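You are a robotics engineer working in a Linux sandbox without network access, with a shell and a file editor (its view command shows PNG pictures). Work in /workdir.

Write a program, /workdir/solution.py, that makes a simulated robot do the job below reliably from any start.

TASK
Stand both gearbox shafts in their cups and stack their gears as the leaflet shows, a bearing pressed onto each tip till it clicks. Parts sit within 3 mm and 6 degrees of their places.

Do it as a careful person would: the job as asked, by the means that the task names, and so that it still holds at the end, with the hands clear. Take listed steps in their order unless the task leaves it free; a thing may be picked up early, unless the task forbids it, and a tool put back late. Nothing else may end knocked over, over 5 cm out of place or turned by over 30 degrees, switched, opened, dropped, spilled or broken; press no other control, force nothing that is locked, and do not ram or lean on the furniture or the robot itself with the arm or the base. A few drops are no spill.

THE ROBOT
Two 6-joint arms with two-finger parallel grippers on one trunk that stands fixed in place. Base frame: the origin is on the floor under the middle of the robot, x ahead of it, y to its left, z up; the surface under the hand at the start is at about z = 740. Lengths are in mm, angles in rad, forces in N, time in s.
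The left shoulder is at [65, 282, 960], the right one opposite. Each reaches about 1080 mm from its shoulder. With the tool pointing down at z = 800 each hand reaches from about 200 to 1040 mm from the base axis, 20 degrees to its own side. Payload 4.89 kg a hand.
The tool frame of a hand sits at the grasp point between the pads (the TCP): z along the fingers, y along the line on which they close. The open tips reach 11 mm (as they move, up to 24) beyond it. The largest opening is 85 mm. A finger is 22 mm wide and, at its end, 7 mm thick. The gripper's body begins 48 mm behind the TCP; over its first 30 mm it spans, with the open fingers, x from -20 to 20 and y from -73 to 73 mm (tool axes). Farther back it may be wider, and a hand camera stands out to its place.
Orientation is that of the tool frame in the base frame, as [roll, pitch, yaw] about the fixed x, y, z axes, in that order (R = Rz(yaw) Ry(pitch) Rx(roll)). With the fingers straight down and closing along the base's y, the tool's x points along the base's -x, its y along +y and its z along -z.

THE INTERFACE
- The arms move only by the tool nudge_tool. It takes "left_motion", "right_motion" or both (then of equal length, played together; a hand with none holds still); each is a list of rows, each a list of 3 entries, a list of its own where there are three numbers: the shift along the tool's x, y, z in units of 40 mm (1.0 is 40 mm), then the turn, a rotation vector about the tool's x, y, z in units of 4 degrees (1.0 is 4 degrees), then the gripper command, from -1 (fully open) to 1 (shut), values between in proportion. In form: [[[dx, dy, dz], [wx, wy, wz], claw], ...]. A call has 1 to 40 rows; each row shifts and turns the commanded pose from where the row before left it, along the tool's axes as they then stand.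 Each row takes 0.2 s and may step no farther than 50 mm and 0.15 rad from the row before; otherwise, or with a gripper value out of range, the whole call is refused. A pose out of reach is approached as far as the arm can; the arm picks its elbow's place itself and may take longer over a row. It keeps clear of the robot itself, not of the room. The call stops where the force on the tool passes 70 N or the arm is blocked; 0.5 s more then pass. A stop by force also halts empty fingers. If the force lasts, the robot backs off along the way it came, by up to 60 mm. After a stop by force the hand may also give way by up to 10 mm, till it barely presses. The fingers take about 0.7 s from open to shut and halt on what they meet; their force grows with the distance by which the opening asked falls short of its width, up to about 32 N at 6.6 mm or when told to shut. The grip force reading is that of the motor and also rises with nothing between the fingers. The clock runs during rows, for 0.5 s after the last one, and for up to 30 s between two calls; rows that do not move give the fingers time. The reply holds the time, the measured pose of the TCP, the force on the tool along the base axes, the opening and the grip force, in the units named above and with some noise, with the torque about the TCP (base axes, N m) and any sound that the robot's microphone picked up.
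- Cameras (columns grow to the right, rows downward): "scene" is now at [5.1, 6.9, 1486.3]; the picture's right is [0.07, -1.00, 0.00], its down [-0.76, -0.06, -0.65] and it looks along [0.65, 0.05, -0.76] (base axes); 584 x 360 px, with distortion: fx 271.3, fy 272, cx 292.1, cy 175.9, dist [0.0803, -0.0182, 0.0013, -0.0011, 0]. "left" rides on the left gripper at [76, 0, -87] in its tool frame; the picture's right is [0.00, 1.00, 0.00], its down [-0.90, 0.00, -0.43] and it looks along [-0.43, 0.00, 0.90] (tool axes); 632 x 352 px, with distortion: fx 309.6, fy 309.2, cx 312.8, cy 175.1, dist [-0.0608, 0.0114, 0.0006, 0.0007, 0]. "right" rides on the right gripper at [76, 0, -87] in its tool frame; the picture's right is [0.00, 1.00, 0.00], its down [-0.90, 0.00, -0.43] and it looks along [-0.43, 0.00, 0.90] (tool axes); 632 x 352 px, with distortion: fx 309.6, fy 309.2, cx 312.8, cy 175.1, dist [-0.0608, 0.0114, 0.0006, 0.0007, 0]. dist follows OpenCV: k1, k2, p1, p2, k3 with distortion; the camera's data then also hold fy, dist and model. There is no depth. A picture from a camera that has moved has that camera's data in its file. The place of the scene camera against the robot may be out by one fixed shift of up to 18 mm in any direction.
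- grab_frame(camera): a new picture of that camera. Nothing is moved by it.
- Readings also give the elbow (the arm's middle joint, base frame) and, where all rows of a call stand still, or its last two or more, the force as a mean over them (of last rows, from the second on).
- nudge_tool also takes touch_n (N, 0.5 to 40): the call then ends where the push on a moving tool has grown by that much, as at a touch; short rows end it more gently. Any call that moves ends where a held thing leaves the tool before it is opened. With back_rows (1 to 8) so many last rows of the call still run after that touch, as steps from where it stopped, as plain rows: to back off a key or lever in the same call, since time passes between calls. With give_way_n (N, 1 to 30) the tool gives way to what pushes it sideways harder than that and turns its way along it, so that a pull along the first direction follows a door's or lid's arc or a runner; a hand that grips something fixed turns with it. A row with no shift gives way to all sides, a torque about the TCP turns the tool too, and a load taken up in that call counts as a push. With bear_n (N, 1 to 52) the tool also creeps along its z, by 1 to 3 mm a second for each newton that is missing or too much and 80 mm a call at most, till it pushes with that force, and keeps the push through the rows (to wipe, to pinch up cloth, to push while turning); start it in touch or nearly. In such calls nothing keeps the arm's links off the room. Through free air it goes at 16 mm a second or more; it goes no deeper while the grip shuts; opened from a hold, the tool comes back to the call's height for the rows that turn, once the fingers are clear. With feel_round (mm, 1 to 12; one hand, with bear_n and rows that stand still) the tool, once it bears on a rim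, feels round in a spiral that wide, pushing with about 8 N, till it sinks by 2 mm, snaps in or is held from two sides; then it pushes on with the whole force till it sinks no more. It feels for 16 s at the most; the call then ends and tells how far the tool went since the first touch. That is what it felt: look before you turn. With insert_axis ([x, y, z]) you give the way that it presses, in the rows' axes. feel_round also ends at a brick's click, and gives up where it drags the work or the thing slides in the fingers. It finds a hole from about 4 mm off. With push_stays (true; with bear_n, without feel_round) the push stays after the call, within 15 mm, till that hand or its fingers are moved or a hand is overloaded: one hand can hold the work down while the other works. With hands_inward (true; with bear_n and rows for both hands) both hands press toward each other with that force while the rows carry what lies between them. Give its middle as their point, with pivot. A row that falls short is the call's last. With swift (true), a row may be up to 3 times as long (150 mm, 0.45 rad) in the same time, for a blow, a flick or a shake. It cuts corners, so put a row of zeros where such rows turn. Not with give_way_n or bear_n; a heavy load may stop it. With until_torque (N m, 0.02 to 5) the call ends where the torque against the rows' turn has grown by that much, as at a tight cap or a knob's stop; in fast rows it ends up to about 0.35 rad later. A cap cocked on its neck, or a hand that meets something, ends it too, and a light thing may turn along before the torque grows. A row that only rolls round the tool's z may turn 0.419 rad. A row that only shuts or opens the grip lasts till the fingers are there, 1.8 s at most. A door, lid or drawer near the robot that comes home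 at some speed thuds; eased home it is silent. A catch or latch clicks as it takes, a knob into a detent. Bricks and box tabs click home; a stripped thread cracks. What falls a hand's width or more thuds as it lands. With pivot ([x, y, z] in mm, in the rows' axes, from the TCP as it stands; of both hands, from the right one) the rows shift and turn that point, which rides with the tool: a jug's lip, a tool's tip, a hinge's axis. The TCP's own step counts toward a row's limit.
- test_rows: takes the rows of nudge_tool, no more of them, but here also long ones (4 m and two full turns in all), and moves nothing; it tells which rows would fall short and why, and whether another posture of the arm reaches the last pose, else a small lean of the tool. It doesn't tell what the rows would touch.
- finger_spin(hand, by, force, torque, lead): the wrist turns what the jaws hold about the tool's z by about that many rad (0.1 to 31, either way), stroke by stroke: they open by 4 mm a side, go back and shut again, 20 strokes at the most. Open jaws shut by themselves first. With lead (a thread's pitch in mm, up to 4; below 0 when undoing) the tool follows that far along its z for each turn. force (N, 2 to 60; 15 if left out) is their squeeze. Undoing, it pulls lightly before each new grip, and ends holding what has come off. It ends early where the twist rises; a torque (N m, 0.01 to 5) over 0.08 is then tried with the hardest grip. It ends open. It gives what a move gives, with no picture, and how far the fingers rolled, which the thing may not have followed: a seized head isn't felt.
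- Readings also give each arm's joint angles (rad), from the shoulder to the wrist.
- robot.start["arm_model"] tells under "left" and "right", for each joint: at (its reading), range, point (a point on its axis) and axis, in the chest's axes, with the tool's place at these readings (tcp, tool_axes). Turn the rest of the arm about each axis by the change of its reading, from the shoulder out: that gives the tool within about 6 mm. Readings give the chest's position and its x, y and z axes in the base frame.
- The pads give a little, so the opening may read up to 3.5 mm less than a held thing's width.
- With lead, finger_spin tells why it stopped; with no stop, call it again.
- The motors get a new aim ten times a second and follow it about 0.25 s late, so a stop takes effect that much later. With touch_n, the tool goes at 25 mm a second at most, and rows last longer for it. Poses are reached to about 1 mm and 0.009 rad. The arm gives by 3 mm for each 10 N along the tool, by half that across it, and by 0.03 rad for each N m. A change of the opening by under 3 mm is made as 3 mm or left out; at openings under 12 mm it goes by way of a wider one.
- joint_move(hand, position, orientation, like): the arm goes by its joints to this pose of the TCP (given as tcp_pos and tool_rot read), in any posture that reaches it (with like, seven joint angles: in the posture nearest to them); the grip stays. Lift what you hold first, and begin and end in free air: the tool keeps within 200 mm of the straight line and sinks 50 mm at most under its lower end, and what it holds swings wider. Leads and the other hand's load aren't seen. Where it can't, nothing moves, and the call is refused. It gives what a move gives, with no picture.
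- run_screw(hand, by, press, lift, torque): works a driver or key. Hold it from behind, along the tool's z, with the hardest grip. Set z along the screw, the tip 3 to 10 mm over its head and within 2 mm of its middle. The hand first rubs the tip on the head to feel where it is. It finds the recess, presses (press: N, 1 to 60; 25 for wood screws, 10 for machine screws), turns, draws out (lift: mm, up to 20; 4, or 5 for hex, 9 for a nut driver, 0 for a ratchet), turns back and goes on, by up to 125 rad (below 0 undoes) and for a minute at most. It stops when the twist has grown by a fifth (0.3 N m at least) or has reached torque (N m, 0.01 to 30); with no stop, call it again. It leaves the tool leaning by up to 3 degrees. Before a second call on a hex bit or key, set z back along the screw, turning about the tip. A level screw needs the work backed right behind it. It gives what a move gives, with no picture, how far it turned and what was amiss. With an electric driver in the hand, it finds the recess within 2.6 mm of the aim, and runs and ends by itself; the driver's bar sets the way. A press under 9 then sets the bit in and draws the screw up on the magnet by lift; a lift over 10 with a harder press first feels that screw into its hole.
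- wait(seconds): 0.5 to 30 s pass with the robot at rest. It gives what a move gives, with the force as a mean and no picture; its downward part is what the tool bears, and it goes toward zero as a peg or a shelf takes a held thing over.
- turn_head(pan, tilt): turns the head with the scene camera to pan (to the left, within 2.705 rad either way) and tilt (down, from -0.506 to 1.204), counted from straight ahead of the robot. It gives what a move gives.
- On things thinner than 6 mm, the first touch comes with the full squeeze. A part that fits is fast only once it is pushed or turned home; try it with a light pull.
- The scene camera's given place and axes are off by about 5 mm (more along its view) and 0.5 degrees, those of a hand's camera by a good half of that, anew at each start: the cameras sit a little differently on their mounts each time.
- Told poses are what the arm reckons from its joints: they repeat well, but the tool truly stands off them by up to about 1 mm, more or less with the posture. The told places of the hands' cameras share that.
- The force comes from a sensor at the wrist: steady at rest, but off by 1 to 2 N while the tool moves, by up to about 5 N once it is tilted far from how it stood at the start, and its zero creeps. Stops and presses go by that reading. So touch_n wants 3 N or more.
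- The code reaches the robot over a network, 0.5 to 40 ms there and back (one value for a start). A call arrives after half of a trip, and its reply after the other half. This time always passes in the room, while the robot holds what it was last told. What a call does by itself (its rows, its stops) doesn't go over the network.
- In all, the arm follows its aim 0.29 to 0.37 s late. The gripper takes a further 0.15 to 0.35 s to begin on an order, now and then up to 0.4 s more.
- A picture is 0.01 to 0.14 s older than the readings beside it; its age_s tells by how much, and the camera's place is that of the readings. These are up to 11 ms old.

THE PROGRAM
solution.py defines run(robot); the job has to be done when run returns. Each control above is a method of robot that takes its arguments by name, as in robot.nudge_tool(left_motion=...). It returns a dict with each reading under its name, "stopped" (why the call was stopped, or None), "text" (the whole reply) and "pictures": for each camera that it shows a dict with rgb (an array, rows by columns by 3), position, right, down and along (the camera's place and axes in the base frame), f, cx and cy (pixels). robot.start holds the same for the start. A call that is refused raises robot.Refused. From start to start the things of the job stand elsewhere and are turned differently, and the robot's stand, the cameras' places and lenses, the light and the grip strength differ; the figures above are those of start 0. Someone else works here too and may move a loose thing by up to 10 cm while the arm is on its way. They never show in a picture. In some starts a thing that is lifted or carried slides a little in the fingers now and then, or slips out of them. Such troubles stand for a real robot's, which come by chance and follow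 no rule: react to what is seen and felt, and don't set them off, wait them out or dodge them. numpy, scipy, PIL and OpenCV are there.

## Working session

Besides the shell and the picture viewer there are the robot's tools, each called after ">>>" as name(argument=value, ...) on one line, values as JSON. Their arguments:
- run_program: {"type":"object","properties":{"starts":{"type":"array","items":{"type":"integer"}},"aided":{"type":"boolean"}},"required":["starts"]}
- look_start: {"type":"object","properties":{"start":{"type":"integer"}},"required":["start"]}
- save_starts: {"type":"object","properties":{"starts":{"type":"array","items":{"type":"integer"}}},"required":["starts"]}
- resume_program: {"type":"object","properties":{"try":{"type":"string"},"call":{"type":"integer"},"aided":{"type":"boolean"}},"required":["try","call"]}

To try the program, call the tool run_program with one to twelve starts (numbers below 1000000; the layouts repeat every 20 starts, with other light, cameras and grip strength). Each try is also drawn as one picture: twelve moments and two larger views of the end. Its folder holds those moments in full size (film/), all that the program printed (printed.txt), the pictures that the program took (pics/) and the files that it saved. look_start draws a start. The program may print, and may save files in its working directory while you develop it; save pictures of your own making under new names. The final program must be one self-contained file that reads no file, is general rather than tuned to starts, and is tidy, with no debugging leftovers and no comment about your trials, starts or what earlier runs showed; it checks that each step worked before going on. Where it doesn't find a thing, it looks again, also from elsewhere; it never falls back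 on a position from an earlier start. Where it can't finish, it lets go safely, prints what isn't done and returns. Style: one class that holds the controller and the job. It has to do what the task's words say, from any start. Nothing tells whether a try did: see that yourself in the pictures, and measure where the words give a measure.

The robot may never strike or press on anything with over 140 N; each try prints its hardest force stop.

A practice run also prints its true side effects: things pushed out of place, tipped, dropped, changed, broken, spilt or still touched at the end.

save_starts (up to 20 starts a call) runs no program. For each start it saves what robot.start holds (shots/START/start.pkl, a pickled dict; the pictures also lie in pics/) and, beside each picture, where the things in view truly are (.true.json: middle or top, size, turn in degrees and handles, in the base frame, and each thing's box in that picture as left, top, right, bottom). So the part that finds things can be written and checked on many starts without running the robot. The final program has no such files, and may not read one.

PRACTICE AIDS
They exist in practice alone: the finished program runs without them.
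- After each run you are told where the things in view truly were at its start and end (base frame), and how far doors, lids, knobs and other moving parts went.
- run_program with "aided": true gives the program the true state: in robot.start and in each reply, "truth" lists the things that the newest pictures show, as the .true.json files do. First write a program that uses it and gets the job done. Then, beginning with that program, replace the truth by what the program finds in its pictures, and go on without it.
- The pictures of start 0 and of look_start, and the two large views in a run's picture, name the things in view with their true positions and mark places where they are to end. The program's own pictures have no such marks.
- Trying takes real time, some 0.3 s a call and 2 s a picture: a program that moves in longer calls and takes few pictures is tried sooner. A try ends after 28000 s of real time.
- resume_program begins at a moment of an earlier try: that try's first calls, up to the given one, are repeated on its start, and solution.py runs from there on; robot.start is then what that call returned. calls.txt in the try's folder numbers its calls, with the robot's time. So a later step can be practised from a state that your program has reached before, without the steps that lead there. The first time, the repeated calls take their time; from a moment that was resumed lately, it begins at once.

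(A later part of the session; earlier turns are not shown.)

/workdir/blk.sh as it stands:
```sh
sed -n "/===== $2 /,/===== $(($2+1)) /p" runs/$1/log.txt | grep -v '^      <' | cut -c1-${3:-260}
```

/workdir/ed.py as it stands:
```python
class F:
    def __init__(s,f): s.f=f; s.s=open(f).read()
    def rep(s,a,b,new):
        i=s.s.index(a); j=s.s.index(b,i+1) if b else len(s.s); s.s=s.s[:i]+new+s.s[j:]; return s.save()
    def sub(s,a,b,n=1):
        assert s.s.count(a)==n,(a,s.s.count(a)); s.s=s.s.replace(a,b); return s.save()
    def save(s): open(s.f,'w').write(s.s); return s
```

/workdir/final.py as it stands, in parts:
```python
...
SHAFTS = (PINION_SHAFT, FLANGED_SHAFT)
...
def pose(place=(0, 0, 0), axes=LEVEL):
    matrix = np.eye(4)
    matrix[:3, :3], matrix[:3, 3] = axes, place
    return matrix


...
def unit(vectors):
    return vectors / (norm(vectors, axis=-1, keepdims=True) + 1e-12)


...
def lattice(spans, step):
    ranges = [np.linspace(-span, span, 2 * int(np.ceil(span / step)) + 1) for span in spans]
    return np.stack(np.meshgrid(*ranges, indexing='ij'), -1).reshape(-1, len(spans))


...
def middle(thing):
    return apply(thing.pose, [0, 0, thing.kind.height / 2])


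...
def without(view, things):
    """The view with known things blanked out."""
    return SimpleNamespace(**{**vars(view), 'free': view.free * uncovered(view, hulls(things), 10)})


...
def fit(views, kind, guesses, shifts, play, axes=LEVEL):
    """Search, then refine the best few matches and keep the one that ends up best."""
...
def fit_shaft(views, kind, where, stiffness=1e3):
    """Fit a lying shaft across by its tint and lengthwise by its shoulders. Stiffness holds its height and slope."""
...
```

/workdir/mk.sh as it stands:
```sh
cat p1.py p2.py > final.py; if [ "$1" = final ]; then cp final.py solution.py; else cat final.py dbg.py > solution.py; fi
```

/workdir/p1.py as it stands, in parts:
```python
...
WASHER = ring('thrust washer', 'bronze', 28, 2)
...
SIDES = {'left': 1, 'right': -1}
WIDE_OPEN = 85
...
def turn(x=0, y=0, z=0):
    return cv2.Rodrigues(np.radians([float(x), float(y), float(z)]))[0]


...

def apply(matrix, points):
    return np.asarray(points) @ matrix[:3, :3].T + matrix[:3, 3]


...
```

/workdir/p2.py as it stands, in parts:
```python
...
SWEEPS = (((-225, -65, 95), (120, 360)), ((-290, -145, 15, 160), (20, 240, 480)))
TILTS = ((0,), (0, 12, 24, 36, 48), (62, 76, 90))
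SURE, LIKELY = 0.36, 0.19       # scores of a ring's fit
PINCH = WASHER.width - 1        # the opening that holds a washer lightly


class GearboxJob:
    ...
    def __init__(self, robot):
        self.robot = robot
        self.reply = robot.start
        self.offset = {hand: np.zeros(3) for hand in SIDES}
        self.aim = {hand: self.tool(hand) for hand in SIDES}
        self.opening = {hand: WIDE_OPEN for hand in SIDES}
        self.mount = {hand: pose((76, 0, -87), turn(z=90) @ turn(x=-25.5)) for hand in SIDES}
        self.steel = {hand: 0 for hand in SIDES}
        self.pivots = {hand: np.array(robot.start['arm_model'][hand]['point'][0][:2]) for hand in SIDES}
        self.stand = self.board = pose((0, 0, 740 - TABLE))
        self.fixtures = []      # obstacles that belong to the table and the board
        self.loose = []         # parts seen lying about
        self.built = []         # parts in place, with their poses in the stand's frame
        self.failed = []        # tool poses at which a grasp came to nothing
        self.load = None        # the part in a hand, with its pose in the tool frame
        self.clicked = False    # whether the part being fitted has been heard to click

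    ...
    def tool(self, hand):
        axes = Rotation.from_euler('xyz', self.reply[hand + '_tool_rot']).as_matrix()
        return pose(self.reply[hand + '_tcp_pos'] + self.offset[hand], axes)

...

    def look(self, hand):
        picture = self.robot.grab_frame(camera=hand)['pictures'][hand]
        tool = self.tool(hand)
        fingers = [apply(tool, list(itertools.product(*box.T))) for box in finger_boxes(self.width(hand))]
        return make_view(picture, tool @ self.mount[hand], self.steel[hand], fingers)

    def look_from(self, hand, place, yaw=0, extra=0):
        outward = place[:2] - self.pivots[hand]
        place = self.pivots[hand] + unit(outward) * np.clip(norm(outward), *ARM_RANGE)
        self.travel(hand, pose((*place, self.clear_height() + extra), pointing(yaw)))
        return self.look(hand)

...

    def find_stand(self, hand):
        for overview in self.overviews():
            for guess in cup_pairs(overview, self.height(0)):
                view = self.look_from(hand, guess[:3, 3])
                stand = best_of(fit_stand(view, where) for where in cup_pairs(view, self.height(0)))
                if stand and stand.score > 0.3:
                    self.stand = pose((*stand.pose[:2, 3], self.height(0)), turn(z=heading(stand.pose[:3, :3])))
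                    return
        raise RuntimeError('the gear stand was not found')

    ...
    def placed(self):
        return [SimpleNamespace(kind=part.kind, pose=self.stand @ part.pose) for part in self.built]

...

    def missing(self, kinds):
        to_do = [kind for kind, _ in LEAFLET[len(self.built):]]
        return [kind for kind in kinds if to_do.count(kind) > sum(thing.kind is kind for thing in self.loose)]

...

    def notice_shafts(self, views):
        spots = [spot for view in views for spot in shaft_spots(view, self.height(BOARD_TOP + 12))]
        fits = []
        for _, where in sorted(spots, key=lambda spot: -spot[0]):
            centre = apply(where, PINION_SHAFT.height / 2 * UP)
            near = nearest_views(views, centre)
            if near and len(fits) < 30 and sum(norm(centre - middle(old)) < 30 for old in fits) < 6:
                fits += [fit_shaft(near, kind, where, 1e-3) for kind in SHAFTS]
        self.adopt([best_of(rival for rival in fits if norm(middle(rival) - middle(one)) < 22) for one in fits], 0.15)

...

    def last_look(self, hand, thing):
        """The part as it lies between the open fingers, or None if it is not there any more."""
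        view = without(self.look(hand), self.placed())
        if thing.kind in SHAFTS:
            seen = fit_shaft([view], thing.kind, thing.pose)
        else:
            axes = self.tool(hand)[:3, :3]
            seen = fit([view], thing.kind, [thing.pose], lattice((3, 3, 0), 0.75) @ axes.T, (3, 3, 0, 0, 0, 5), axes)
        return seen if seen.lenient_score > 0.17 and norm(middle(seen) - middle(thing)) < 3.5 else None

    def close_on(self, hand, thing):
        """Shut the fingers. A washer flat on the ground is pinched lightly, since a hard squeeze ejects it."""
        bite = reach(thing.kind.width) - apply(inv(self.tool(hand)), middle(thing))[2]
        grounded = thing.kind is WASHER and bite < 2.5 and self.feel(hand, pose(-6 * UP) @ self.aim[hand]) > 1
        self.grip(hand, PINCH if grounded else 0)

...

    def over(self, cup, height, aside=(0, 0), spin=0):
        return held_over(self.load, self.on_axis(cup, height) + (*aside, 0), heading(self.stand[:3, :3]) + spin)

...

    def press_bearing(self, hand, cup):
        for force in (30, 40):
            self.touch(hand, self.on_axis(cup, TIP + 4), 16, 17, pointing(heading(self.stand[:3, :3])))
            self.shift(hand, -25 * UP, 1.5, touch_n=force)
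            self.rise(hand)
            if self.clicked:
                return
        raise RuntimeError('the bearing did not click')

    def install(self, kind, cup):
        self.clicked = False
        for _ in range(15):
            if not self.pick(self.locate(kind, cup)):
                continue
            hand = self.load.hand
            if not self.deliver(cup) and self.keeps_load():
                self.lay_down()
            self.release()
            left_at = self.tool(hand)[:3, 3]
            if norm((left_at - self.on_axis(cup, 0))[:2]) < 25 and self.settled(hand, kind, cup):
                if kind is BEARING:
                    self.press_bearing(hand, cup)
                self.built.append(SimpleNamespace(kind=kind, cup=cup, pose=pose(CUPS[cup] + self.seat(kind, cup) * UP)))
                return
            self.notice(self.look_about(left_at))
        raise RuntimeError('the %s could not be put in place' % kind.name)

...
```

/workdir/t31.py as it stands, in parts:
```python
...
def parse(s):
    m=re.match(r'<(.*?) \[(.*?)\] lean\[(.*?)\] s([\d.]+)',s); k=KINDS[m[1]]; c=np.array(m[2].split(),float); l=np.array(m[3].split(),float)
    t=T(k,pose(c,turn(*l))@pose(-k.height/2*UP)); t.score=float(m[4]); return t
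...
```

View /workdir/v/a.png

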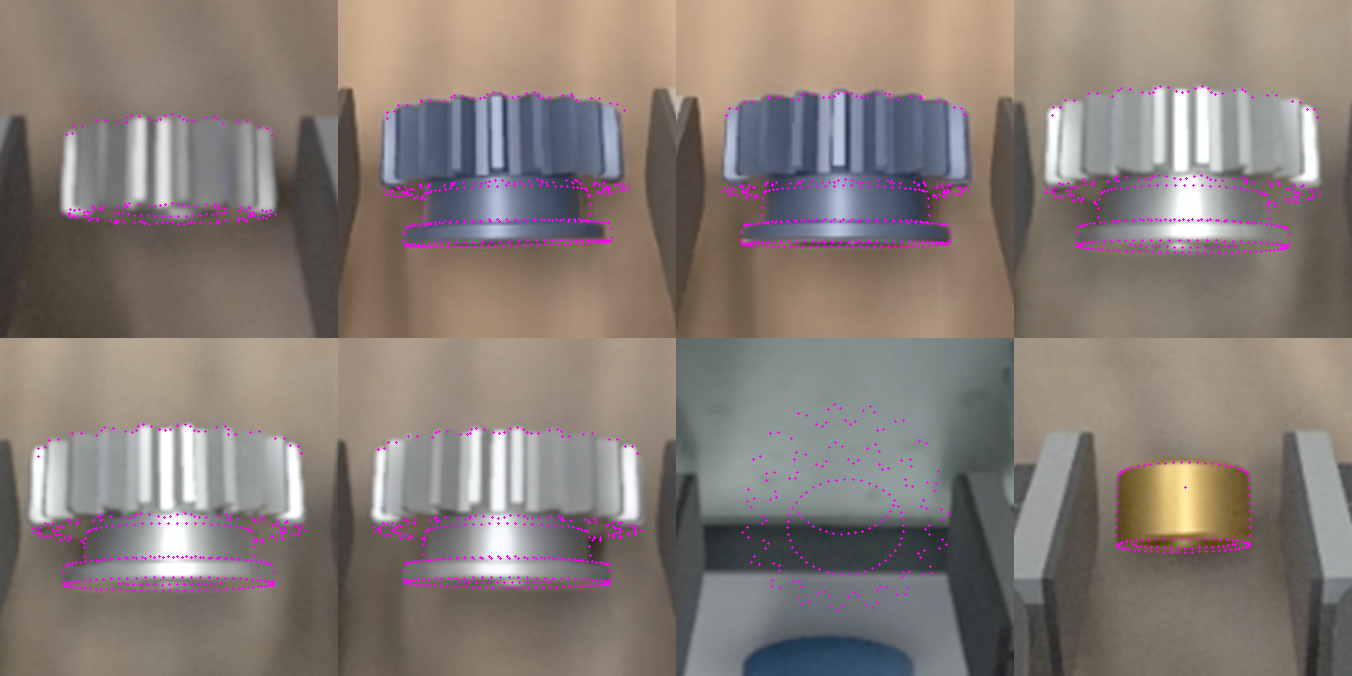

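```bash
cd /workdir && cat > e.py <<'EOF'
from ed import F
F('p2.py').rep('    def last_look','    def close_on','''    def last_look(self, hand, thing):
        """The part as it lies between the open fingers, or None if it is not there any more."""
        view, axes = without(self.look(hand), self.placed()), self.tool(hand)[:3, :3]
        if thing.kind in SHAFTS:
            seen = fit_shaft([view], thing.kind, thing.pose)
        elif abs(unit(view.camera[:3, 3] - middle(thing)) @ thing.pose[:3, 2]) > 0.25:
            seen = fit([view], thing.kind, [thing.pose], lattice((3, 3, 0), 0.75) @ axes.T, (3, 3, 0, 0, 0, 5), axes)
        else:
            return thing    # edge-on a ring hides its bore, so the grip's width has to tell
        return seen if seen.lenient_score > 0.17 and norm(middle(seen) - middle(thing)) < 3.5 else None

''')
EOF
python e.py && sh mk.sh
python - <<'EOF'
import ast,re,collections
s=open('/workdir/final.py').read(); t=ast.parse(s)
names=collections.Counter(re.findall(r'\b\w+\b',s))
for n in ast.walk(t):
    if isinstance(n,ast.FunctionDef):
        if names[n.name]<2: print('unused fn',n.name)
        used={x.id for x in ast.walk(n) if isinstance(x,ast.Name) and isinstance(x.ctx,ast.Load)}
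        for a in [a.arg for a in n.args.args]+[x.id for x in ast.walk(n) if isinstance(x,ast.Name) and isinstance(x.ctx,ast.Store)]:
            if a not in used and a!='_': print('unused var',n.name,a)
for n in t.body:
    if isinstance(n,ast.Assign):
        for x in ast.walk(n.targets[0]):
            if isinstance(x,ast.Name) and names[x.id]<2: print('unused const',x.id)
print([i+1 for i,l in enumerate(s.splitlines()) if len(l)>120], len(s.splitlines()))
EOF
sh blk.sh 030_start117 13 170 | head -8; sh blk.sh 030_start101 15 170 | tail -22 | head -10; sh blk.sh 030_start118 14 170 | tail -20 | head -9
```

```text
unused fn __init__
[] 1372
[638] ===== 13 collar t 1033.9
[664] notice .. ((0),..,(62,76,90)) 0.2 -> None missing []
[664] survey (-225,-65,95) (120,360) -> None  12s
[670] inspect_ring <collar [550.5 367.1 750.1] lean[ -2.  -39.7] s0.35 err[0.5 0.1 0.1]/37> -> (<collar [550.4 367.1 749.8] lean[  1.6 -45.8] s0.33 err[ 0.4  0.1 -0.2]/37
[670] plan_grasp  -> <yaw 0 lean[  1.6 -30.8] open 33 room 3.6 cost 9.8 z 769.3>  
[674] last_look  -> <collar [552.1 366.8 749.8] lean[  1.4 -45.8] s0.33 err[ 2.1 -0.2 -0.2]/37>  
[676] pick  -> True <collar [551.8 367.5 765.6] lean[  2.  -45.8] s0.00 err[ 1.8  0.5 -0.4]/37> in hand [-1.3  0.  23.1] 
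[680] DROP collar 0.25
[747] last_look  -> <large plain gear [ 805.2 -250.   754.3] lean[0. 0.] s0.46 err[ 0.2  0.  -0.7]>  
[749] pick  -> True <large plain gear [ 805.1 -249.9  770.5] lean[0.1 0.1] s0.00 err[ 0.1  0.1 -0.5]> in hand [-0.   0.  17.5] 
[753] DROP large plain gear 1.07
[753] deliver 1 -> False  
[757] touch right [734.3 -75.3 893. ] 36.0 19.5 # -> None  
[757] excess right large plain gear 1 0 -> -5  
[764] notice (v,v,v) -> None missing ['large plain gear']
[789] notice .. ((0),..,(62,76,90)) 0.2 -> None missing []
[789] survey (-225,-65,95) (120,360) -> None  13s
[796] inspect_ring <large plain gear [ 754.4 -131.7  762.7] lean[18.7  0.2] s0.44 err[ 0.4  0.3 -0.3]/161> -> (<large plain gear [ 754.1 -131.5  763.4] lean[19.8 -0.2] s0
[709] pick  -> True <plain gear [ 670.9 -449.4  771.4] lean[ 0. -0.] s0.00 err[0.9 0.6 0.4]> in hand [ 0.1  0.  17.7] 
[711]     ! thud   [675.0, -371.5, 919.0]
[713] DROP plain gear 0.16
[713] deliver 1 -> False  
[721] notice (v,v,v) -> None missing ['plain gear']
[746] notice .. ((0),..,(62,76,90)) 0.2 -> None missing ['large plain gear']
[746] survey (-225,-65,95) (120,360) -> None  148s
[753] inspect_ring <plain gear [ 673.  -382.1  767.1] lean[0. 0.] s0.37 err[ 0.  -0.1  0.1]> -> (<plain gear [ 672.8 -382.   767.8] lean[0. 0.] s0.69 err[-0.2  0.   0.8]>
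[753] plan_grasp  -> <yaw 0 lean[ 0. -0.] open 56 room 27.0 cost 0.0 z 785.0>  
```

```bash
cd /workdir && cat > e.py <<'EOF'
from ed import F
def doc(f,head,text,ind):
    F(f).sub(head+'\n', head+'\n'+' '*ind+'"""'+text+'"""\n')
for head,text in (
 ('    def look(self, hand):',"A view from the hand's camera, without the fingers."),
 ('    def look_from(self, hand, place, yaw=0, extra=0):',"A view from above a place, or from as near to that as the arm reaches."),
 ('    def find_stand(self, hand):',"Spot the stand by the colours of its cups and confirm it from close by."),
 ('    def missing(self, kinds):',"Those kinds of which fewer loose parts are known than the leaflet still needs."),
 ('    def over(self, cup, height, aside=(0, 0), spin=0):',"The tool pose that holds the load's lower face at a height over a cup."),
 ('    def press_bearing(self, hand, cup):',"Push a bearing down with the fingertips till it is heard to click."),
 ('    def install(self, kind, cup):',"Bring the next part to its place. If it is lost or has to be laid down, find it and take it anew."),
 ('    def notice_shafts(self, views):',"Add the lying shafts that the views show, each as the kind that fits it best."),
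 ): doc('p2.py',head,text,8)
F('p2.py').sub('''        self.offset = {hand: np.zeros(3) for hand in SIDES}
        self.aim = {hand: self.tool(hand) for hand in SIDES}
        self.opening = {hand: WIDE_OPEN for hand in SIDES}
        self.mount = {hand: pose((76, 0, -87), turn(z=90) @ turn(x=-25.5)) for hand in SIDES}
        self.steel = {hand: 0 for hand in SIDES}
''','''        self.offset = {hand: np.zeros(3) for hand in SIDES}     # makes the two arms' readings agree
        self.aim = {hand: self.tool(hand) for hand in SIDES}    # the commanded pose
        self.opening = {hand: WIDE_OPEN for hand in SIDES}      # the commanded opening
        self.mount = {hand: CAMERA for hand in SIDES}
        self.steel = {hand: 0 for hand in SIDES}                # the tint of steel in the hand's camera
''')
F('p1.py').sub('''def apply(matrix, points):''','''def apply(matrix, points):''')
F('p2.py').sub('''TILTS = ((0,), (0, 12, 24, 36, 48), (62, 76, 90))
SURE, LIKELY = 0.36, 0.19       # scores of a ring's fit
PINCH = WASHER.width - 1        # the opening that holds a washer lightly
''','''TILTS = ((0,), (0, 12, 24, 36, 48), (62, 76, 90))           # of a ring that lies, leans or stands
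SURE, LIKELY = 0.36, 0.19                                   # scores of a ring's fit
PINCH = WASHER.width - 1                                    # the opening that holds a washer lightly
CAMERA = pose((76, 0, -87), turn(z=90) @ turn(x=-25.5))     # in the tool frame, before calibration
''')
EOF
python e.py && sh mk.sh final && python -c "import solution" && awk 'length>120' solution.py; grep -nE "open\(|pickle|truth|import |print\(" solution.py; grep -n "#" solution.py | grep -v -- "-----" | cut -c1-150; cp solution.py clean_031.py
```

```text
7:import itertools
8:from collections import namedtuple
9:from functools import lru_cache
10:from types import SimpleNamespace
12:import cv2
13:import numpy as np
14:from numpy.linalg import inv, norm
15:from scipy.optimize import least_squares
16:from scipy.spatial.transform import Rotation
1369:            print('Both shafts are built and both bearings have clicked.')
1371:            print('Stopped: %s.' % trouble)
1372:            print('Not done: %s.' % ', '.join(kind.name for kind, _ in LEAFLET[len(self.built):]))
20:# A part's z runs up its axis from its lower face. Its steps are the cylinders that it is made
21:# of: (radius, from z, to z, teeth). Panels are level rectangles: (x from, x to, half width, z).
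58:# The stand's origin lies between the mouths of its cups; the board's origin is at that height too.
68:# The table, the board, its two rims and, in two steps, the leaflet that leans back behind it:
69:# (middle of the top, half length, half width).
87:WRIST = -241 * UP       # in the tool frame
88:ARM_RANGE = (300, 870)  # of the wrist, from the axis of the arm's first joint
89:STEEPEST = 56           # the most that the tool may lean while it feeds a part in
592:    stress = np.where(abs(along - 37) < 9, 2.5, 1)      # here the two shafts differ most
736:# Rows and columns of the places from which the hands search the table, in the board's frame.
738:TILTS = ((0,), (0, 12, 24, 36, 48), (62, 76, 90))           # of a ring that lies, leans or stands
739:SURE, LIKELY = 0.36, 0.19                                   # scores of a ring's fit
740:PINCH = WASHER.width - 1                                    # the opening that holds a washer lightly
741:CAMERA = pose((76, 0, -87), turn(z=90) @ turn(x=-25.5))     # in the tool frame, before calibration
750:        self.offset = {hand: np.zeros(3) for hand in SIDES}     # makes the two arms' readings agree
751:        self.aim = {hand: self.tool(hand) for hand in SIDES}    # the commanded pose
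752:        self.opening = {hand: WIDE_OPEN for hand in SIDES}      # the commanded opening
754:        self.steel = {hand: 0 for hand in SIDES}                # the tint of steel in the hand's camera
757:        self.fixtures = []      # obstacles that belong to the table and the board
758:        self.loose = []         # parts seen lying about
759:        self.built = []         # parts in place, with their poses in the stand's frame
760:        self.failed = []        # tool poses at which a grasp came to nothing
761:        self.load = None        # the part in a hand, with its pose in the tool frame
762:        self.clicked = False    # whether the part being fitted has been heard to click
1108:            return thing    # edge-on a ring hides its bore, so the grip's width has to tell
1215:            self.grip(load.hand, 0)     # a light pinch reads almost the same with nothing in it
```

>>> run_program(starts=[7200,18341,25562,33783,41904,56125,64346,72567,88788,93909,104130,115356], aided=false)

```text
start 7200: the program ran to its end; ended at 1053 s after 665 calls; force stops 0; side effects: none; picture: runs/031_start7200/film.png
truly, at the start (base frame, mm): pinion shaft middle [764.0, 112.0, 762.0], turned 160.0 degrees; flanged shaft middle [766.0, -52.0, 763.0], turned 147.0 degrees; thrust washer middle [545.0, 170.0, 764.0], turned -90.0 degrees; drilled gear middle [586.0, 180.0, 755.0], turned -34.0 degrees; thrust washer middle [545.0, 230.0, 764.0], turned -90.0 degrees; necked gear middle [620.0, 270.0, 759.0], turned -90.0 degrees; shaft collar middle [477.0, 453.0, 744.0], turned 173.0 degrees; small gear middle [620.0, 345.0, 755.0], turned -90.0 degrees; thrust washer middle [545.0, 290.0, 764.0], turned -90.0 degrees; gear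 bush middle [496.0, -240.0, 751.0], turned -105.0 degrees; large drilled gear middle [620.0, -140.0, 755.0], turned -90.0 degrees; thrust washer middle [545.0, -110.0, 764.0], turned -90.0 degrees; necked gear middle [620.0, -225.0, 759.0], turned -90.0 degrees; shaft collar middle [584.0, -374.0, 744.0], turned -95.0 degrees; plain gear middle [681.0, -299.0, 755.0], turned 124.0 degrees; large plain gear middle [763.0, -226.0, 755.0], turned -104.0 degrees
truly, at the end (base frame, mm): pinion shaft middle [635.0, 85.0, 822.0], turned 178.0 degrees; flanged shaft middle [635.0, -25.0, 822.0], turned -1.0 degrees; drilled gear middle [635.0, 85.0, 814.0], turned -38.0 degrees; necked gear middle [636.0, 85.0, 832.0], turned -63.0 degrees; shaft collar middle [635.0, 85.0, 846.0], turned 172.0 degrees; small gear middle [635.0, 85.0, 856.0], turned -59.0 degrees; thrust washer middle [635.0, 85.0, 863.0], turned -91.0 degrees; large drilled gear middle [636.0, -25.0, 802.0], turned -91.0 degrees; thrust washer middle [635.0, -25.0, 863.0], turned -90.0 degrees; necked gear middle [635.0, -25.0, 820.0], turned -64.0 degrees; plain gear middle [635.0, -25.0, 844.0], turned 117.0 degrees; large plain gear middle [635.0, -25.0, 856.0], turned -124.0 degrees; shaft bearing middle [635.0, 85.0, 870.0], turned 96.0 degrees; shaft bearing middle [635.0, -25.0, 870.0], turned -114.0 degrees; yellow cloth middle [604.0, -628.0, 760.0], its own corners [[671.0, -530.0, 741.0], [599.0, -591.0, 741.0], [466.0, -629.0, 741.0], [706.0, -703.0, 741.0]], 32% lying open
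Both shafts are built and both bearings have clicked.

start 18341: the program ran to its end; ended at 1035 s after 637 calls; force stops 0; side effects: none; picture: runs/031_start18341/film.png
truly, at the start (base frame, mm): pinion shaft middle [864.0, 62.0, 762.0], turned 160.0 degrees; flanged shaft middle [866.0, -102.0, 763.0], turned 147.0 degrees; thrust washer middle [645.0, 120.0, 764.0], turned -90.0 degrees; drilled gear middle [689.0, 132.0, 755.0], turned -170.0 degrees; thrust washer middle [645.0, 180.0, 764.0], turned -90.0 degrees; necked gear middle [720.0, 220.0, 759.0], turned -90.0 degrees; shaft collar middle [494.0, 140.0, 744.0], turned -69.0 degrees; small gear middle [720.0, 295.0, 755.0], turned -90.0 degrees; thrust washer middle [645.0, 240.0, 764.0], turned -90.0 degrees; gear bush middle [517.0, -344.0, 746.0], turned -40.0 degrees; large drilled gear middle [883.0, -325.0, 755.0], turned -18.0 degrees; thrust washer middle [645.0, -160.0, 764.0], turned -90.0 degrees; necked gear middle [730.0, -167.0, 759.0], turned 158.0 degrees; shaft collar middle [629.0, -88.0, 753.0], turned -71.0 degrees; plain gear middle [747.0, -367.0, 755.0], turned 101.0 degrees; large plain gear middle [805.0, -250.0, 755.0], turned -90.0 degrees
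truly, at the end (base frame, mm): pinion shaft middle [735.0, 35.0, 822.0], turned 178.0 degrees; flanged shaft middle [735.0, -75.0, 822.0], turned -1.0 degrees; drilled gear middle [735.0, 35.0, 814.0], turned -172.0 degrees; necked gear middle [735.0, 35.0, 832.0], turned -121.0 degrees; shaft collar middle [735.0, 35.0, 846.0], turned -70.0 degrees; small gear middle [735.0, 35.0, 856.0], turned -59.0 degrees; thrust washer middle [735.0, 35.0, 863.0], turned -90.0 degrees; large drilled gear middle [736.0, -75.0, 802.0], turned -21.0 degrees; thrust washer middle [735.0, -75.0, 863.0], turned -90.0 degrees; necked gear middle [735.0, -75.0, 820.0], turned 120.0 degrees; shaft collar middle [736.0, -75.0, 834.0], turned -70.0 degrees; plain gear middle [735.0, -75.0, 844.0], turned 59.0 degrees; large plain gear middle [735.0, -75.0, 856.0], turned -57.0 degrees; shaft bearing middle [735.0, 35.0, 870.0], turned 5.0 degrees; shaft bearing middle [735.0, -75.0, 870.0], turned 130.0 degrees; yellow cloth middle [704.0, -678.0, 760.0], its own corners [[771.0, -580.0, 741.0], [699.0, -641.0, 741.0], [566.0, -679.0, 741.0], [806.0, -753.0, 741.0]], 32% lying open
Both shafts are built and both bearings have clicked.

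start 25562: the program ran to its end; ended at 1065 s after 644 calls; force stops 0; side effects: none; picture: runs/031_start25562/film.png
truly, at the start (base frame, mm): pinion shaft middle [764.0, 62.0, 762.0], turned 160.0 degrees; flanged shaft middle [766.0, -102.0, 763.0], turned 147.0 degrees; thrust washer middle [545.0, 120.0, 764.0], turned -90.0 degrees; drilled gear middle [639.0, 131.0, 755.0], turned -167.0 degrees; thrust washer middle [545.0, 180.0, 764.0], turned -90.0 degrees; necked gear middle [637.0, 230.0, 759.0], turned -52.0 degrees; shaft collar middle [509.0, 331.0, 753.0], turned 42.0 degrees; small gear middle [634.0, 291.0, 755.0], turned 59.0 degrees; thrust washer middle [545.0, 240.0, 764.0], turned -90.0 degrees; gear bush middle [430.0, 7.0, 746.0], turned -48.0 degrees; large drilled gear middle [657.0, -193.0, 755.0], turned -151.0 degrees; thrust washer middle [545.0, -160.0, 764.0], turned -90.0 degrees; necked gear middle [696.0, -278.0, 759.0], turned 177.0 degrees; shaft collar middle [429.0, -222.0, 744.0], turned 91.0 degrees; plain gear middle [771.0, -270.0, 755.0], turned 178.0 degrees; large plain gear middle [707.0, -351.0, 755.0], turned 8.0 degrees
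truly, at the end (base frame, mm): pinion shaft middle [635.0, 35.0, 822.0], turned 179.0 degrees; flanged shaft middle [635.0, -75.0, 822.0], turned 1.0 degrees; thrust washer middle [635.0, 35.0, 863.0], turned -91.0 degrees; drilled gear middle [635.0, 35.0, 814.0], turned -168.0 degrees; necked gear middle [635.0, 35.0, 832.0], turned -58.0 degrees; shaft collar middle [635.0, 35.0, 846.0], turned -3.0 degrees; small gear middle [635.0, 35.0, 856.0], turned 59.0 degrees; large drilled gear middle [635.0, -74.0, 802.0], turned -150.0 degrees; necked gear middle [635.0, -75.0, 820.0], turned 180.0 degrees; plain gear middle [635.0, -75.0, 844.0], turned -180.0 degrees; large plain gear middle [635.0, -75.0, 856.0], turned -2.0 degrees; thrust washer middle [635.0, -75.0, 863.0], turned -92.0 degrees; shaft bearing middle [635.0, 35.0, 870.0], turned 157.0 degrees; shaft bearing middle [635.0, -75.0, 870.0], turned 140.0 degrees; yellow cloth middle [604.0, -678.0, 760.0], its own corners [[671.0, -580.0, 741.0], [599.0, -641.0, 741.0], [466.0, -679.0, 741.0], [706.0, -753.0, 741.0]], 32% lying open
Both shafts are built and both bearings have clicked.

start 33783: the program ran to its end; ended at 1109 s after 686 calls; force stops 0; side effects: none; picture: runs/031_start33783/film.png
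truly, at the start (base frame, mm): pinion shaft middle [864.0, 162.0, 762.0], turned 160.0 degrees; flanged shaft middle [866.0, -2.0, 763.0], turned 147.0 degrees; thrust washer middle [645.0, 220.0, 764.0], turned -90.0 degrees; drilled gear middle [720.0, 240.0, 755.0], turned -90.0 degrees; thrust washer middle [645.0, 280.0, 764.0], turned -90.0 degrees; necked gear middle [720.0, 320.0, 759.0], turned -90.0 degrees; shaft collar middle [674.0, 440.0, 753.0], turned -101.0 degrees; small gear middle [720.0, 395.0, 755.0], turned -90.0 degrees; thrust washer middle [645.0, 340.0, 764.0], turned -90.0 degrees; gear bush middle [614.0, -125.0, 755.0], turned -129.0 degrees; large drilled gear middle [720.0, -90.0, 755.0], turned -90.0 degrees; thrust washer middle [645.0, -60.0, 764.0], turned -90.0 degrees; necked gear middle [750.0, -166.0, 759.0], turned -117.0 degrees; shaft collar middle [499.0, -170.0, 744.0], turned -19.0 degrees; plain gear middle [720.0, -250.0, 755.0], turned -90.0 degrees; large plain gear middle [836.0, -152.0, 755.0], turned 70.0 degrees
truly, at the end (base frame, mm): pinion shaft middle [735.0, 135.0, 822.0], turned 179.0 degrees; flanged shaft middle [735.0, 25.0, 822.0], turned 0.0 degrees; thrust washer middle [735.0, 135.0, 863.0], turned -89.0 degrees; drilled gear middle [735.0, 135.0, 814.0], turned -91.0 degrees; necked gear middle [735.0, 135.0, 832.0], turned -63.0 degrees; shaft collar middle [735.0, 135.0, 846.0], turned 170.0 degrees; small gear middle [735.0, 135.0, 856.0], turned -57.0 degrees; large drilled gear middle [736.0, 25.0, 802.0], turned -91.0 degrees; thrust washer middle [735.0, 25.0, 863.0], turned -96.0 degrees; necked gear middle [735.0, 25.0, 820.0], turned -117.0 degrees; plain gear middle [735.0,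 25.0, 844.0], turned -60.0 degrees; large plain gear middle [735.0, 25.0, 856.0], turned 56.0 degrees; shaft bearing middle [735.0, 135.0, 870.0], turned -45.0 degrees; shaft bearing middle [735.0, 25.0, 870.0], turned -105.0 degrees; yellow cloth middle [704.0, -578.0, 760.0], its own corners [[771.0, -480.0, 741.0], [699.0, -541.0, 741.0], [566.0, -579.0, 741.0], [806.0, -653.0, 741.0]], 32% lying open
Both shafts are built and both bearings have clicked.

start 41904: the program ran to its end; ended at 1033 s after 642 calls; force stops 0; side effects: none; picture: runs/031_start41904/film.png
truly, at the start (base frame, mm): pinion shaft middle [764.0, 62.0, 762.0], turned 160.0 degrees; flanged shaft middle [766.0, -102.0, 763.0], turned 147.0 degrees; thrust washer middle [545.0, 120.0, 764.0], turned -90.0 degrees; drilled gear middle [597.0, 133.0, 755.0], turned 162.0 degrees; thrust washer middle [545.0, 180.0, 764.0], turned -90.0 degrees; necked gear middle [620.0, 220.0, 759.0], turned -90.0 degrees; shaft collar middle [451.0, 133.0, 744.0], turned -58.0 degrees; small gear middle [620.0, 295.0, 755.0], turned -90.0 degrees; thrust washer middle [545.0, 240.0, 764.0], turned -90.0 degrees; gear bush middle [519.0, -163.0, 755.0], turned 162.0 degrees; large drilled gear middle [620.0, -190.0, 755.0], turned -90.0 degrees; thrust washer middle [545.0, -160.0, 764.0], turned -90.0 degrees; necked gear middle [701.0, -172.0, 759.0], turned -98.0 degrees; shaft collar middle [535.0, 16.0, 753.0], turned 45.0 degrees; plain gear middle [624.0, -369.0, 755.0], turned 176.0 degrees; large plain gear middle [783.0, -212.0, 755.0], turned 62.0 degrees
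truly, at the end (base frame, mm): pinion shaft middle [635.0, 35.0, 822.0], turned -178.0 degrees; flanged shaft middle [635.0, -75.0, 822.0], turned -1.0 degrees; drilled gear middle [635.0, 34.0, 814.0], turned 162.0 degrees; necked gear middle [635.0, 35.0, 832.0], turned -116.0 degrees; shaft collar middle [635.0, 35.0, 846.0], turned -57.0 degrees; small gear middle [635.0, 35.0, 856.0], turned -122.0 degrees; thrust washer middle [635.0, 35.0, 863.0], turned -90.0 degrees; large drilled gear middle [636.0, -75.0, 802.0], turned -89.0 degrees; thrust washer middle [635.0, -75.0, 863.0], turned -89.0 degrees; necked gear middle [635.0, -75.0, 820.0], turned -65.0 degrees; plain gear middle [635.0, -75.0, 844.0], turned 119.0 degrees; large plain gear middle [635.0, -75.0, 856.0], turned 62.0 degrees; shaft bearing middle [635.0, 35.0, 870.0], turned -21.0 degrees; shaft bearing middle [635.0, -75.0, 870.0], turned 82.0 degrees; yellow cloth middle [604.0, -678.0, 760.0], its own corners [[671.0, -580.0, 741.0], [599.0, -641.0, 741.0], [466.0, -679.0, 741.0], [706.0, -753.0, 741.0]], 32% lying open
Both shafts are built and both bearings have clicked.

start 56125: the program ran to its end; ended at 1039 s after 619 calls; force stops 0; side effects: none; picture: runs/031_start56125/film.png
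truly, at the start (base frame, mm): pinion shaft middle [764.0, 62.0, 762.0], turned 160.0 degrees; flanged shaft middle [766.0, -102.0, 763.0], turned 147.0 degrees; thrust washer middle [545.0, 120.0, 764.0], turned -90.0 degrees; drilled gear middle [620.0, 140.0, 755.0], turned -90.0 degrees; thrust washer middle [545.0, 180.0, 764.0], turned -90.0 degrees; necked gear middle [620.0, 220.0, 759.0], turned -90.0 degrees; shaft collar middle [442.0, 72.0, 744.0], turned -99.0 degrees; small gear middle [646.0, 291.0, 755.0], turned -90.0 degrees; thrust washer middle [545.0, 240.0, 764.0], turned -90.0 degrees; gear bush middle [391.0, -73.0, 746.0], turned 26.0 degrees; large drilled gear middle [620.0, -190.0, 755.0], turned -90.0 degrees; thrust washer middle [545.0, -160.0, 764.0], turned -90.0 degrees; necked gear middle [620.0, -275.0, 759.0], turned -90.0 degrees; shaft collar middle [467.0, -42.0, 744.0], turned -30.0 degrees; plain gear middle [643.0, -351.0, 755.0], turned -19.0 degrees; large plain gear middle [690.0, -238.0, 755.0], turned 2.0 degrees
truly, at the end (base frame, mm): pinion shaft middle [635.0, 35.0, 822.0], turned 178.0 degrees; flanged shaft middle [635.0, -75.0, 822.0], turned -1.0 degrees; thrust washer middle [635.0, 35.0, 863.0], turned -89.0 degrees; drilled gear middle [635.0, 35.0, 814.0], turned -92.0 degrees; necked gear middle [636.0, 35.0, 832.0], turned -61.0 degrees; shaft collar middle [635.0, 35.0, 846.0], turned -99.0 degrees; small gear middle [635.0, 35.0, 856.0], turned -58.0 degrees; large drilled gear middle [636.0, -75.0, 802.0], turned -91.0 degrees; thrust washer middle [635.0, -75.0, 863.0], turned -90.0 degrees; necked gear middle [635.0, -75.0, 820.0], turned -63.0 degrees; plain gear middle [635.0, -75.0,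 844.0], turned 0.0 degrees; large plain gear middle [635.0, -75.0, 856.0], turned 2.0 degrees; shaft bearing middle [635.0, 35.0, 870.0], turned 70.0 degrees; shaft bearing middle [635.0, -75.0, 870.0], turned 136.0 degrees; yellow cloth middle [604.0, -678.0, 760.0], its own corners [[671.0, -580.0, 741.0], [599.0, -641.0, 741.0], [466.0, -679.0, 741.0], [706.0, -753.0, 741.0]], 32% lying open
Both shafts are built and both bearings have clicked.

start 64346: the program ran to its end; ended at 1062 s after 669 calls; force stops 0; side effects: none; picture: runs/031_start64346/film.png
truly, at the start (base frame, mm): pinion shaft middle [714.0, -38.0, 762.0], turned 160.0 degrees; flanged shaft middle [716.0, -202.0, 763.0], turned 147.0 degrees; thrust washer middle [495.0, 20.0, 764.0], turned -90.0 degrees; drilled gear middle [449.0, 0.0, 753.0], turned 152.0 degrees; thrust washer middle [495.0, 80.0, 764.0], turned -90.0 degrees; necked gear middle [577.0, 44.0, 759.0], turned -149.0 degrees; shaft collar middle [413.0, 77.0, 744.0], turned 16.0 degrees; small gear middle [592.0, 194.0, 755.0], turned 146.0 degrees; thrust washer middle [495.0, 140.0, 764.0], turned -90.0 degrees; gear bush middle [378.0, -280.0, 746.0], turned -89.0 degrees; large drilled gear middle [578.0, -337.0, 755.0], turned 164.0 degrees; thrust washer middle [495.0, -260.0, 764.0], turned -90.0 degrees; necked gear middle [720.0, -466.0, 759.0], turned 124.0 degrees; shaft collar middle [381.0, -188.0, 744.0], turned 112.0 degrees; plain gear middle [730.0, -351.0, 755.0], turned -121.0 degrees; large plain gear middle [655.0, -350.0, 755.0], turned -90.0 degrees
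truly, at the end (base frame, mm): pinion shaft middle [585.0, -65.0, 822.0], turned 179.0 degrees; flanged shaft middle [585.0, -175.0, 822.0], turned 1.0 degrees; drilled gear middle [585.0, -65.0, 814.0], turned 155.0 degrees; thrust washer middle [585.0, -65.0, 863.0], turned -90.0 degrees; necked gear middle [585.0, -65.0, 832.0], turned 177.0 degrees; shaft collar middle [586.0, -65.0, 846.0], turned 15.0 degrees; small gear middle [585.0, -65.0, 856.0], turned -178.0 degrees; large drilled gear middle [586.0, -174.0, 802.0], turned 164.0 degrees; thrust washer middle [585.0, -175.0, 863.0], turned -90.0 degrees; necked gear middle [585.0, -175.0, 820.0], turned 64.0 degrees; plain gear middle [585.0, -175.0, 844.0], turned -121.0 degrees; large plain gear middle [585.0, -175.0, 856.0], turned -55.0 degrees; shaft bearing middle [585.0, -65.0, 870.0], turned -169.0 degrees; shaft bearing middle [585.0, -175.0, 870.0], turned -112.0 degrees; yellow cloth middle [554.0, -777.0, 760.0], its own corners [[622.0, -680.0, 741.0], [550.0, -741.0, 741.0], [416.0, -779.0, 741.0], [656.0, -853.0, 741.0]], 32% lying open
Both shafts are built and both bearings have clicked.

start 72567: the program ran to its end; ended at 982 s after 626 calls; force stops 0; side effects: none; picture: runs/031_start72567/film.png
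truly, at the start (base frame, mm): pinion shaft middle [714.0, 62.0, 762.0], turned 160.0 degrees; flanged shaft middle [716.0, -102.0, 763.0], turned 147.0 degrees; thrust washer middle [495.0, 120.0, 764.0], turned -90.0 degrees; drilled gear middle [567.0, 124.0, 755.0], turned -75.0 degrees; thrust washer middle [495.0, 180.0, 764.0], turned -90.0 degrees; necked gear middle [591.0, 244.0, 759.0], turned 60.0 degrees; shaft collar middle [457.0, 405.0, 744.0], turned -17.0 degrees; small gear middle [594.0, 313.0, 755.0], turned -161.0 degrees; thrust washer middle [495.0, 240.0, 764.0], turned -90.0 degrees; gear bush middle [513.0, -302.0, 755.0], turned -23.0 degrees; large drilled gear middle [610.0, -177.0, 755.0], turned 51.0 degrees; thrust washer middle [495.0, -160.0, 764.0], turned -90.0 degrees; necked gear middle [611.0, -291.0, 759.0], turned 109.0 degrees; shaft collar middle [355.0, -333.0, 744.0], turned -177.0 degrees; plain gear middle [709.0, -334.0, 755.0], turned 85.0 degrees; large plain gear middle [726.0, -258.0, 755.0], turned 123.0 degrees
truly, at the end (base frame, mm): pinion shaft middle [585.0, 35.0, 822.0], turned 175.0 degrees; flanged shaft middle [585.0, -75.0, 822.0], turned -2.0 degrees; thrust washer middle [585.0, 35.0, 863.0], turned -90.0 degrees; drilled gear middle [585.0, 35.0, 814.0], turned -60.0 degrees; necked gear middle [585.0, 35.0, 832.0], turned 59.0 degrees; shaft collar middle [585.0, 35.0, 846.0], turned -18.0 degrees; small gear middle [585.0, 35.0, 856.0], turned 171.0 degrees; large drilled gear middle [585.0, -74.0, 802.0], turned 52.0 degrees; necked gear middle [585.0, -75.0, 820.0], turned 117.0 degrees; plain gear middle [585.0, -75.0, 844.0], turned 118.0 degrees; large plain gear middle [585.0, -75.0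, 856.0], turned 122.0 degrees; thrust washer middle [585.0, -75.0, 863.0], turned -91.0 degrees; shaft bearing middle [585.0, 35.0, 870.0], turned 17.0 degrees; shaft bearing middle [585.0, -75.0, 870.0], turned 6.0 degrees; yellow cloth middle [554.0, -678.0, 760.0], its own corners [[621.0, -580.0, 741.0], [549.0, -641.0, 741.0], [416.0, -679.0, 741.0], [656.0, -753.0, 741.0]], 32% lying open
Both shafts are built and both bearings have clicked.

start 88788: the program ran to its end; ended at 1082 s after 660 calls; force stops 0; side effects: none; picture: runs/031_start88788/film.png
truly, at the start (base frame, mm): pinion shaft middle [764.0, 112.0, 762.0], turned 159.0 degrees; flanged shaft middle [766.0, -52.0, 763.0], turned 147.0 degrees; thrust washer middle [545.0, 170.0, 764.0], turned -90.0 degrees; drilled gear middle [578.0, 169.0, 755.0], turned -167.0 degrees; thrust washer middle [545.0, 230.0, 764.0], turned -90.0 degrees; necked gear middle [620.0, 270.0, 759.0], turned -90.0 degrees; shaft collar middle [587.0, 457.0, 744.0], turned 151.0 degrees; small gear middle [620.0, 345.0, 755.0], turned -90.0 degrees; thrust washer middle [545.0, 290.0, 764.0], turned -90.0 degrees; gear bush middle [493.0, -352.0, 746.0], turned 76.0 degrees; large drilled gear middle [782.0, -200.0, 755.0], turned 178.0 degrees; thrust washer middle [545.0, -110.0, 764.0], turned -90.0 degrees; necked gear middle [620.0, -182.0, 759.0], turned -111.0 degrees; shaft collar middle [539.0, 43.0, 753.0], turned -7.0 degrees; plain gear middle [620.0, -300.0, 755.0], turned -90.0 degrees; large plain gear middle [784.0, -284.0, 755.0], turned 171.0 degrees
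truly, at the end (base frame, mm): pinion shaft middle [635.0, 85.0, 822.0], turned 177.0 degrees; flanged shaft middle [635.0, -25.0, 822.0], turned -2.0 degrees; drilled gear middle [635.0, 85.0, 814.0], turned -139.0 degrees; necked gear middle [635.0, 84.0, 832.0], turned -66.0 degrees; shaft collar middle [635.0, 85.0, 846.0], turned 151.0 degrees; small gear middle [635.0, 85.0, 856.0], turned -59.0 degrees; thrust washer middle [635.0, 85.0, 863.0], turned -89.0 degrees; large drilled gear middle [636.0, -25.0, 802.0], turned 176.0 degrees; thrust washer middle [635.0, -25.0, 863.0], turned -90.0 degrees; necked gear middle [635.0, -25.0, 820.0], turned -118.0 degrees; plain gear middle [635.0, -25.0, 844.0], turned -58.0 degrees; large plain gear middle [635.0, -25.0, 856.0], turned 180.0 degrees; shaft bearing middle [635.0, 85.0, 870.0], turned -116.0 degrees; shaft bearing middle [635.0, -25.0, 870.0], turned 38.0 degrees; yellow cloth middle [604.0, -628.0, 760.0], its own corners [[671.0, -530.0, 741.0], [599.0, -591.0, 741.0], [466.0, -629.0, 741.0], [706.0, -703.0, 741.0]], 32% lying open
Both shafts are built and both bearings have clicked.

start 93909: the program ran to its end; ended at 988 s after 609 calls; force stops 0; side effects: none; picture: runs/031_start93909/film.png
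truly, at the start (base frame, mm): pinion shaft middle [814.0, 162.0, 762.0], turned 160.0 degrees; flanged shaft middle [816.0, -2.0, 763.0], turned 147.0 degrees; thrust washer middle [595.0, 220.0, 764.0], turned -90.0 degrees; drilled gear middle [588.0, 181.0, 755.0], turned -79.0 degrees; thrust washer middle [595.0, 280.0, 764.0], turned -90.0 degrees; necked gear middle [704.0, 311.0, 759.0], turned -123.0 degrees; shaft collar middle [474.0, 284.0, 744.0], turned 49.0 degrees; small gear middle [671.0, 422.0, 755.0], turned -86.0 degrees; thrust washer middle [595.0, 340.0, 764.0], turned -90.0 degrees; gear bush middle [515.0, -51.0, 746.0], turned 150.0 degrees; large drilled gear middle [670.0, -90.0, 755.0], turned -90.0 degrees; thrust washer middle [595.0, -60.0, 764.0], turned -90.0 degrees; necked gear middle [671.0, -232.0, 759.0], turned 119.0 degrees; shaft collar middle [463.0, 64.0, 744.0], turned -123.0 degrees; plain gear middle [825.0, -109.0, 755.0], turned -112.0 degrees; large plain gear middle [753.0, -77.0, 755.0], turned 95.0 degrees
truly, at the end (base frame, mm): pinion shaft middle [685.0, 135.0, 822.0], turned 178.0 degrees; flanged shaft middle [685.0, 25.0, 822.0], turned -3.0 degrees; drilled gear middle [685.0, 135.0, 814.0], turned -111.0 degrees; necked gear middle [685.0, 135.0, 832.0], turned -124.0 degrees; shaft collar middle [685.0, 135.0, 846.0], turned 50.0 degrees; small gear middle [685.0, 135.0, 856.0], turned -119.0 degrees; thrust washer middle [685.0, 135.0, 863.0], turned -91.0 degrees; large drilled gear middle [686.0, 25.0, 802.0], turned -91.0 degrees; thrust washer middle [685.0, 25.0, 863.0], turned -90.0 degrees; necked gear middle [685.0, 25.0, 820.0], turned 118.0 degrees; plain gear middle [685.0, 25.0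, 844.0], turned -62.0 degrees; large plain gear middle [685.0, 25.0, 856.0], turned 116.0 degrees; shaft bearing middle [685.0, 135.0, 870.0], turned -115.0 degrees; shaft bearing middle [685.0, 25.0, 870.0], turned -6.0 degrees; yellow cloth middle [654.0, -578.0, 760.0], its own corners [[721.0, -480.0, 741.0], [649.0, -541.0, 741.0], [516.0, -579.0, 741.0], [756.0, -653.0, 741.0]], 32% lying open
Both shafts are built and both bearings have clicked.

start 104130: the program ran to its end; ended at 1057 s after 632 calls; force stops 0; side effects: none; picture: runs/031_start104130/film.png
truly, at the start (base frame, mm): pinion shaft middle [814.0, 112.0, 762.0], turned 160.0 degrees; flanged shaft middle [816.0, -52.0, 763.0], turned 147.0 degrees; thrust washer middle [595.0, 170.0, 764.0], turned -90.0 degrees; drilled gear middle [680.0, 169.0, 755.0], turned -96.0 degrees; thrust washer middle [595.0, 230.0, 764.0], turned -90.0 degrees; necked gear middle [670.0, 270.0, 759.0], turned -90.0 degrees; shaft collar middle [584.0, 320.0, 753.0], turned 28.0 degrees; small gear middle [685.0, 326.0, 755.0], turned 88.0 degrees; thrust washer middle [595.0, 290.0, 764.0], turned -90.0 degrees; gear bush middle [591.0, -242.0, 755.0], turned 95.0 degrees; large drilled gear middle [689.0, -122.0, 755.0], turned -73.0 degrees; thrust washer middle [595.0, -110.0, 764.0], turned -90.0 degrees; necked gear middle [670.0, -225.0, 759.0], turned -90.0 degrees; shaft collar middle [550.0, -16.0, 750.0], turned 172.0 degrees; plain gear middle [781.0, -292.0, 755.0], turned 35.0 degrees; large plain gear middle [800.0, -219.0, 755.0], turned -3.0 degrees
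truly, at the end (base frame, mm): pinion shaft middle [685.0, 85.0, 822.0], turned 179.0 degrees; flanged shaft middle [685.0, -25.0, 822.0], turned -1.0 degrees; thrust washer middle [685.0, 84.0, 863.0], turned -90.0 degrees; drilled gear middle [685.0, 85.0, 814.0], turned -158.0 degrees; necked gear middle [685.0, 85.0, 832.0], turned -61.0 degrees; shaft collar middle [685.0, 84.0, 846.0], turned 58.0 degrees; small gear middle [685.0, 84.0, 856.0], turned 118.0 degrees; large drilled gear middle [685.0, -25.0, 802.0], turned -73.0 degrees; thrust washer middle [685.0, -25.0, 863.0], turned -90.0 degrees; necked gear middle [685.0, -25.0, 820.0], turned -63.0 degrees; plain gear middle [685.0, -25.0, 844.0], turned 56.0 degrees; large plain gear middle [685.0, -25.0, 856.0], turned 3.0 degrees; shaft bearing middle [685.0, 85.0, 870.0], turned 151.0 degrees; shaft bearing middle [685.0, -25.0, 870.0], turned -93.0 degrees; yellow cloth middle [654.0, -628.0, 760.0], its own corners [[721.0, -530.0, 741.0], [649.0, -591.0, 741.0], [516.0, -629.0, 741.0], [756.0, -703.0, 741.0]], 32% lying open
Both shafts are built and both bearings have clicked.

start 115356: the program ran to its end; ended at 1073 s after 664 calls; force stops 0; side effects: none; picture: runs/031_start115356/film.png
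truly, at the start (base frame, mm): pinion shaft middle [764.0, -38.0, 762.0], turned 160.0 degrees; flanged shaft middle [766.0, -202.0, 763.0], turned 147.0 degrees; thrust washer middle [545.0, 20.0, 764.0], turned -90.0 degrees; drilled gear middle [620.0, 40.0, 755.0], turned -90.0 degrees; thrust washer middle [545.0, 80.0, 764.0], turned -90.0 degrees; necked gear middle [620.0, 120.0, 759.0], turned -90.0 degrees; shaft collar middle [501.0, 73.0, 751.0], turned 13.0 degrees; small gear middle [620.0, 195.0, 755.0], turned -90.0 degrees; thrust washer middle [545.0, 140.0, 764.0], turned -90.0 degrees; gear bush middle [519.0, -210.0, 755.0], turned -50.0 degrees; large drilled gear middle [623.0, -369.0, 755.0], turned 39.0 degrees; thrust washer middle [545.0, -260.0, 764.0], turned -90.0 degrees; necked gear middle [784.0, -419.0, 759.0], turned -48.0 degrees; shaft collar middle [534.0, -346.0, 753.0], turned 12.0 degrees; plain gear middle [701.0, -271.0, 755.0], turned -25.0 degrees; large plain gear middle [705.0, -350.0, 755.0], turned -90.0 degrees
truly, at the end (base frame, mm): pinion shaft middle [635.0, -65.0, 822.0], turned -180.0 degrees; flanged shaft middle [635.0, -175.0, 822.0], turned 0.0 degrees; drilled gear middle [636.0, -65.0, 814.0], turned -93.0 degrees; necked gear middle [635.0, -65.0, 832.0], turned -62.0 degrees; shaft collar middle [636.0, -65.0, 846.0], turned 9.0 degrees; small gear middle [635.0, -65.0, 856.0], turned -56.0 degrees; thrust washer middle [636.0, -65.0, 863.0], turned -90.0 degrees; large drilled gear middle [636.0, -175.0, 802.0], turned 37.0 degrees; thrust washer middle [635.0, -175.0, 863.0], turned -90.0 degrees; necked gear middle [635.0, -175.0, 820.0], turned -59.0 degrees; plain gear middle [635.0,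 -175.0, 844.0], turned -3.0 degrees; large plain gear middle [635.0, -175.0, 856.0], turned -56.0 degrees; shaft bearing middle [635.0, -65.0, 870.0], turned -9.0 degrees; shaft bearing middle [635.0, -175.0, 870.0], turned 75.0 degrees; yellow cloth middle [604.0, -778.0, 760.0], its own corners [[671.0, -680.0, 741.0], [599.0, -741.0, 741.0], [466.0, -779.0, 741.0], [706.0, -853.0, 741.0]], 32% lying open
Both shafts are built and both bearings have clicked.
```

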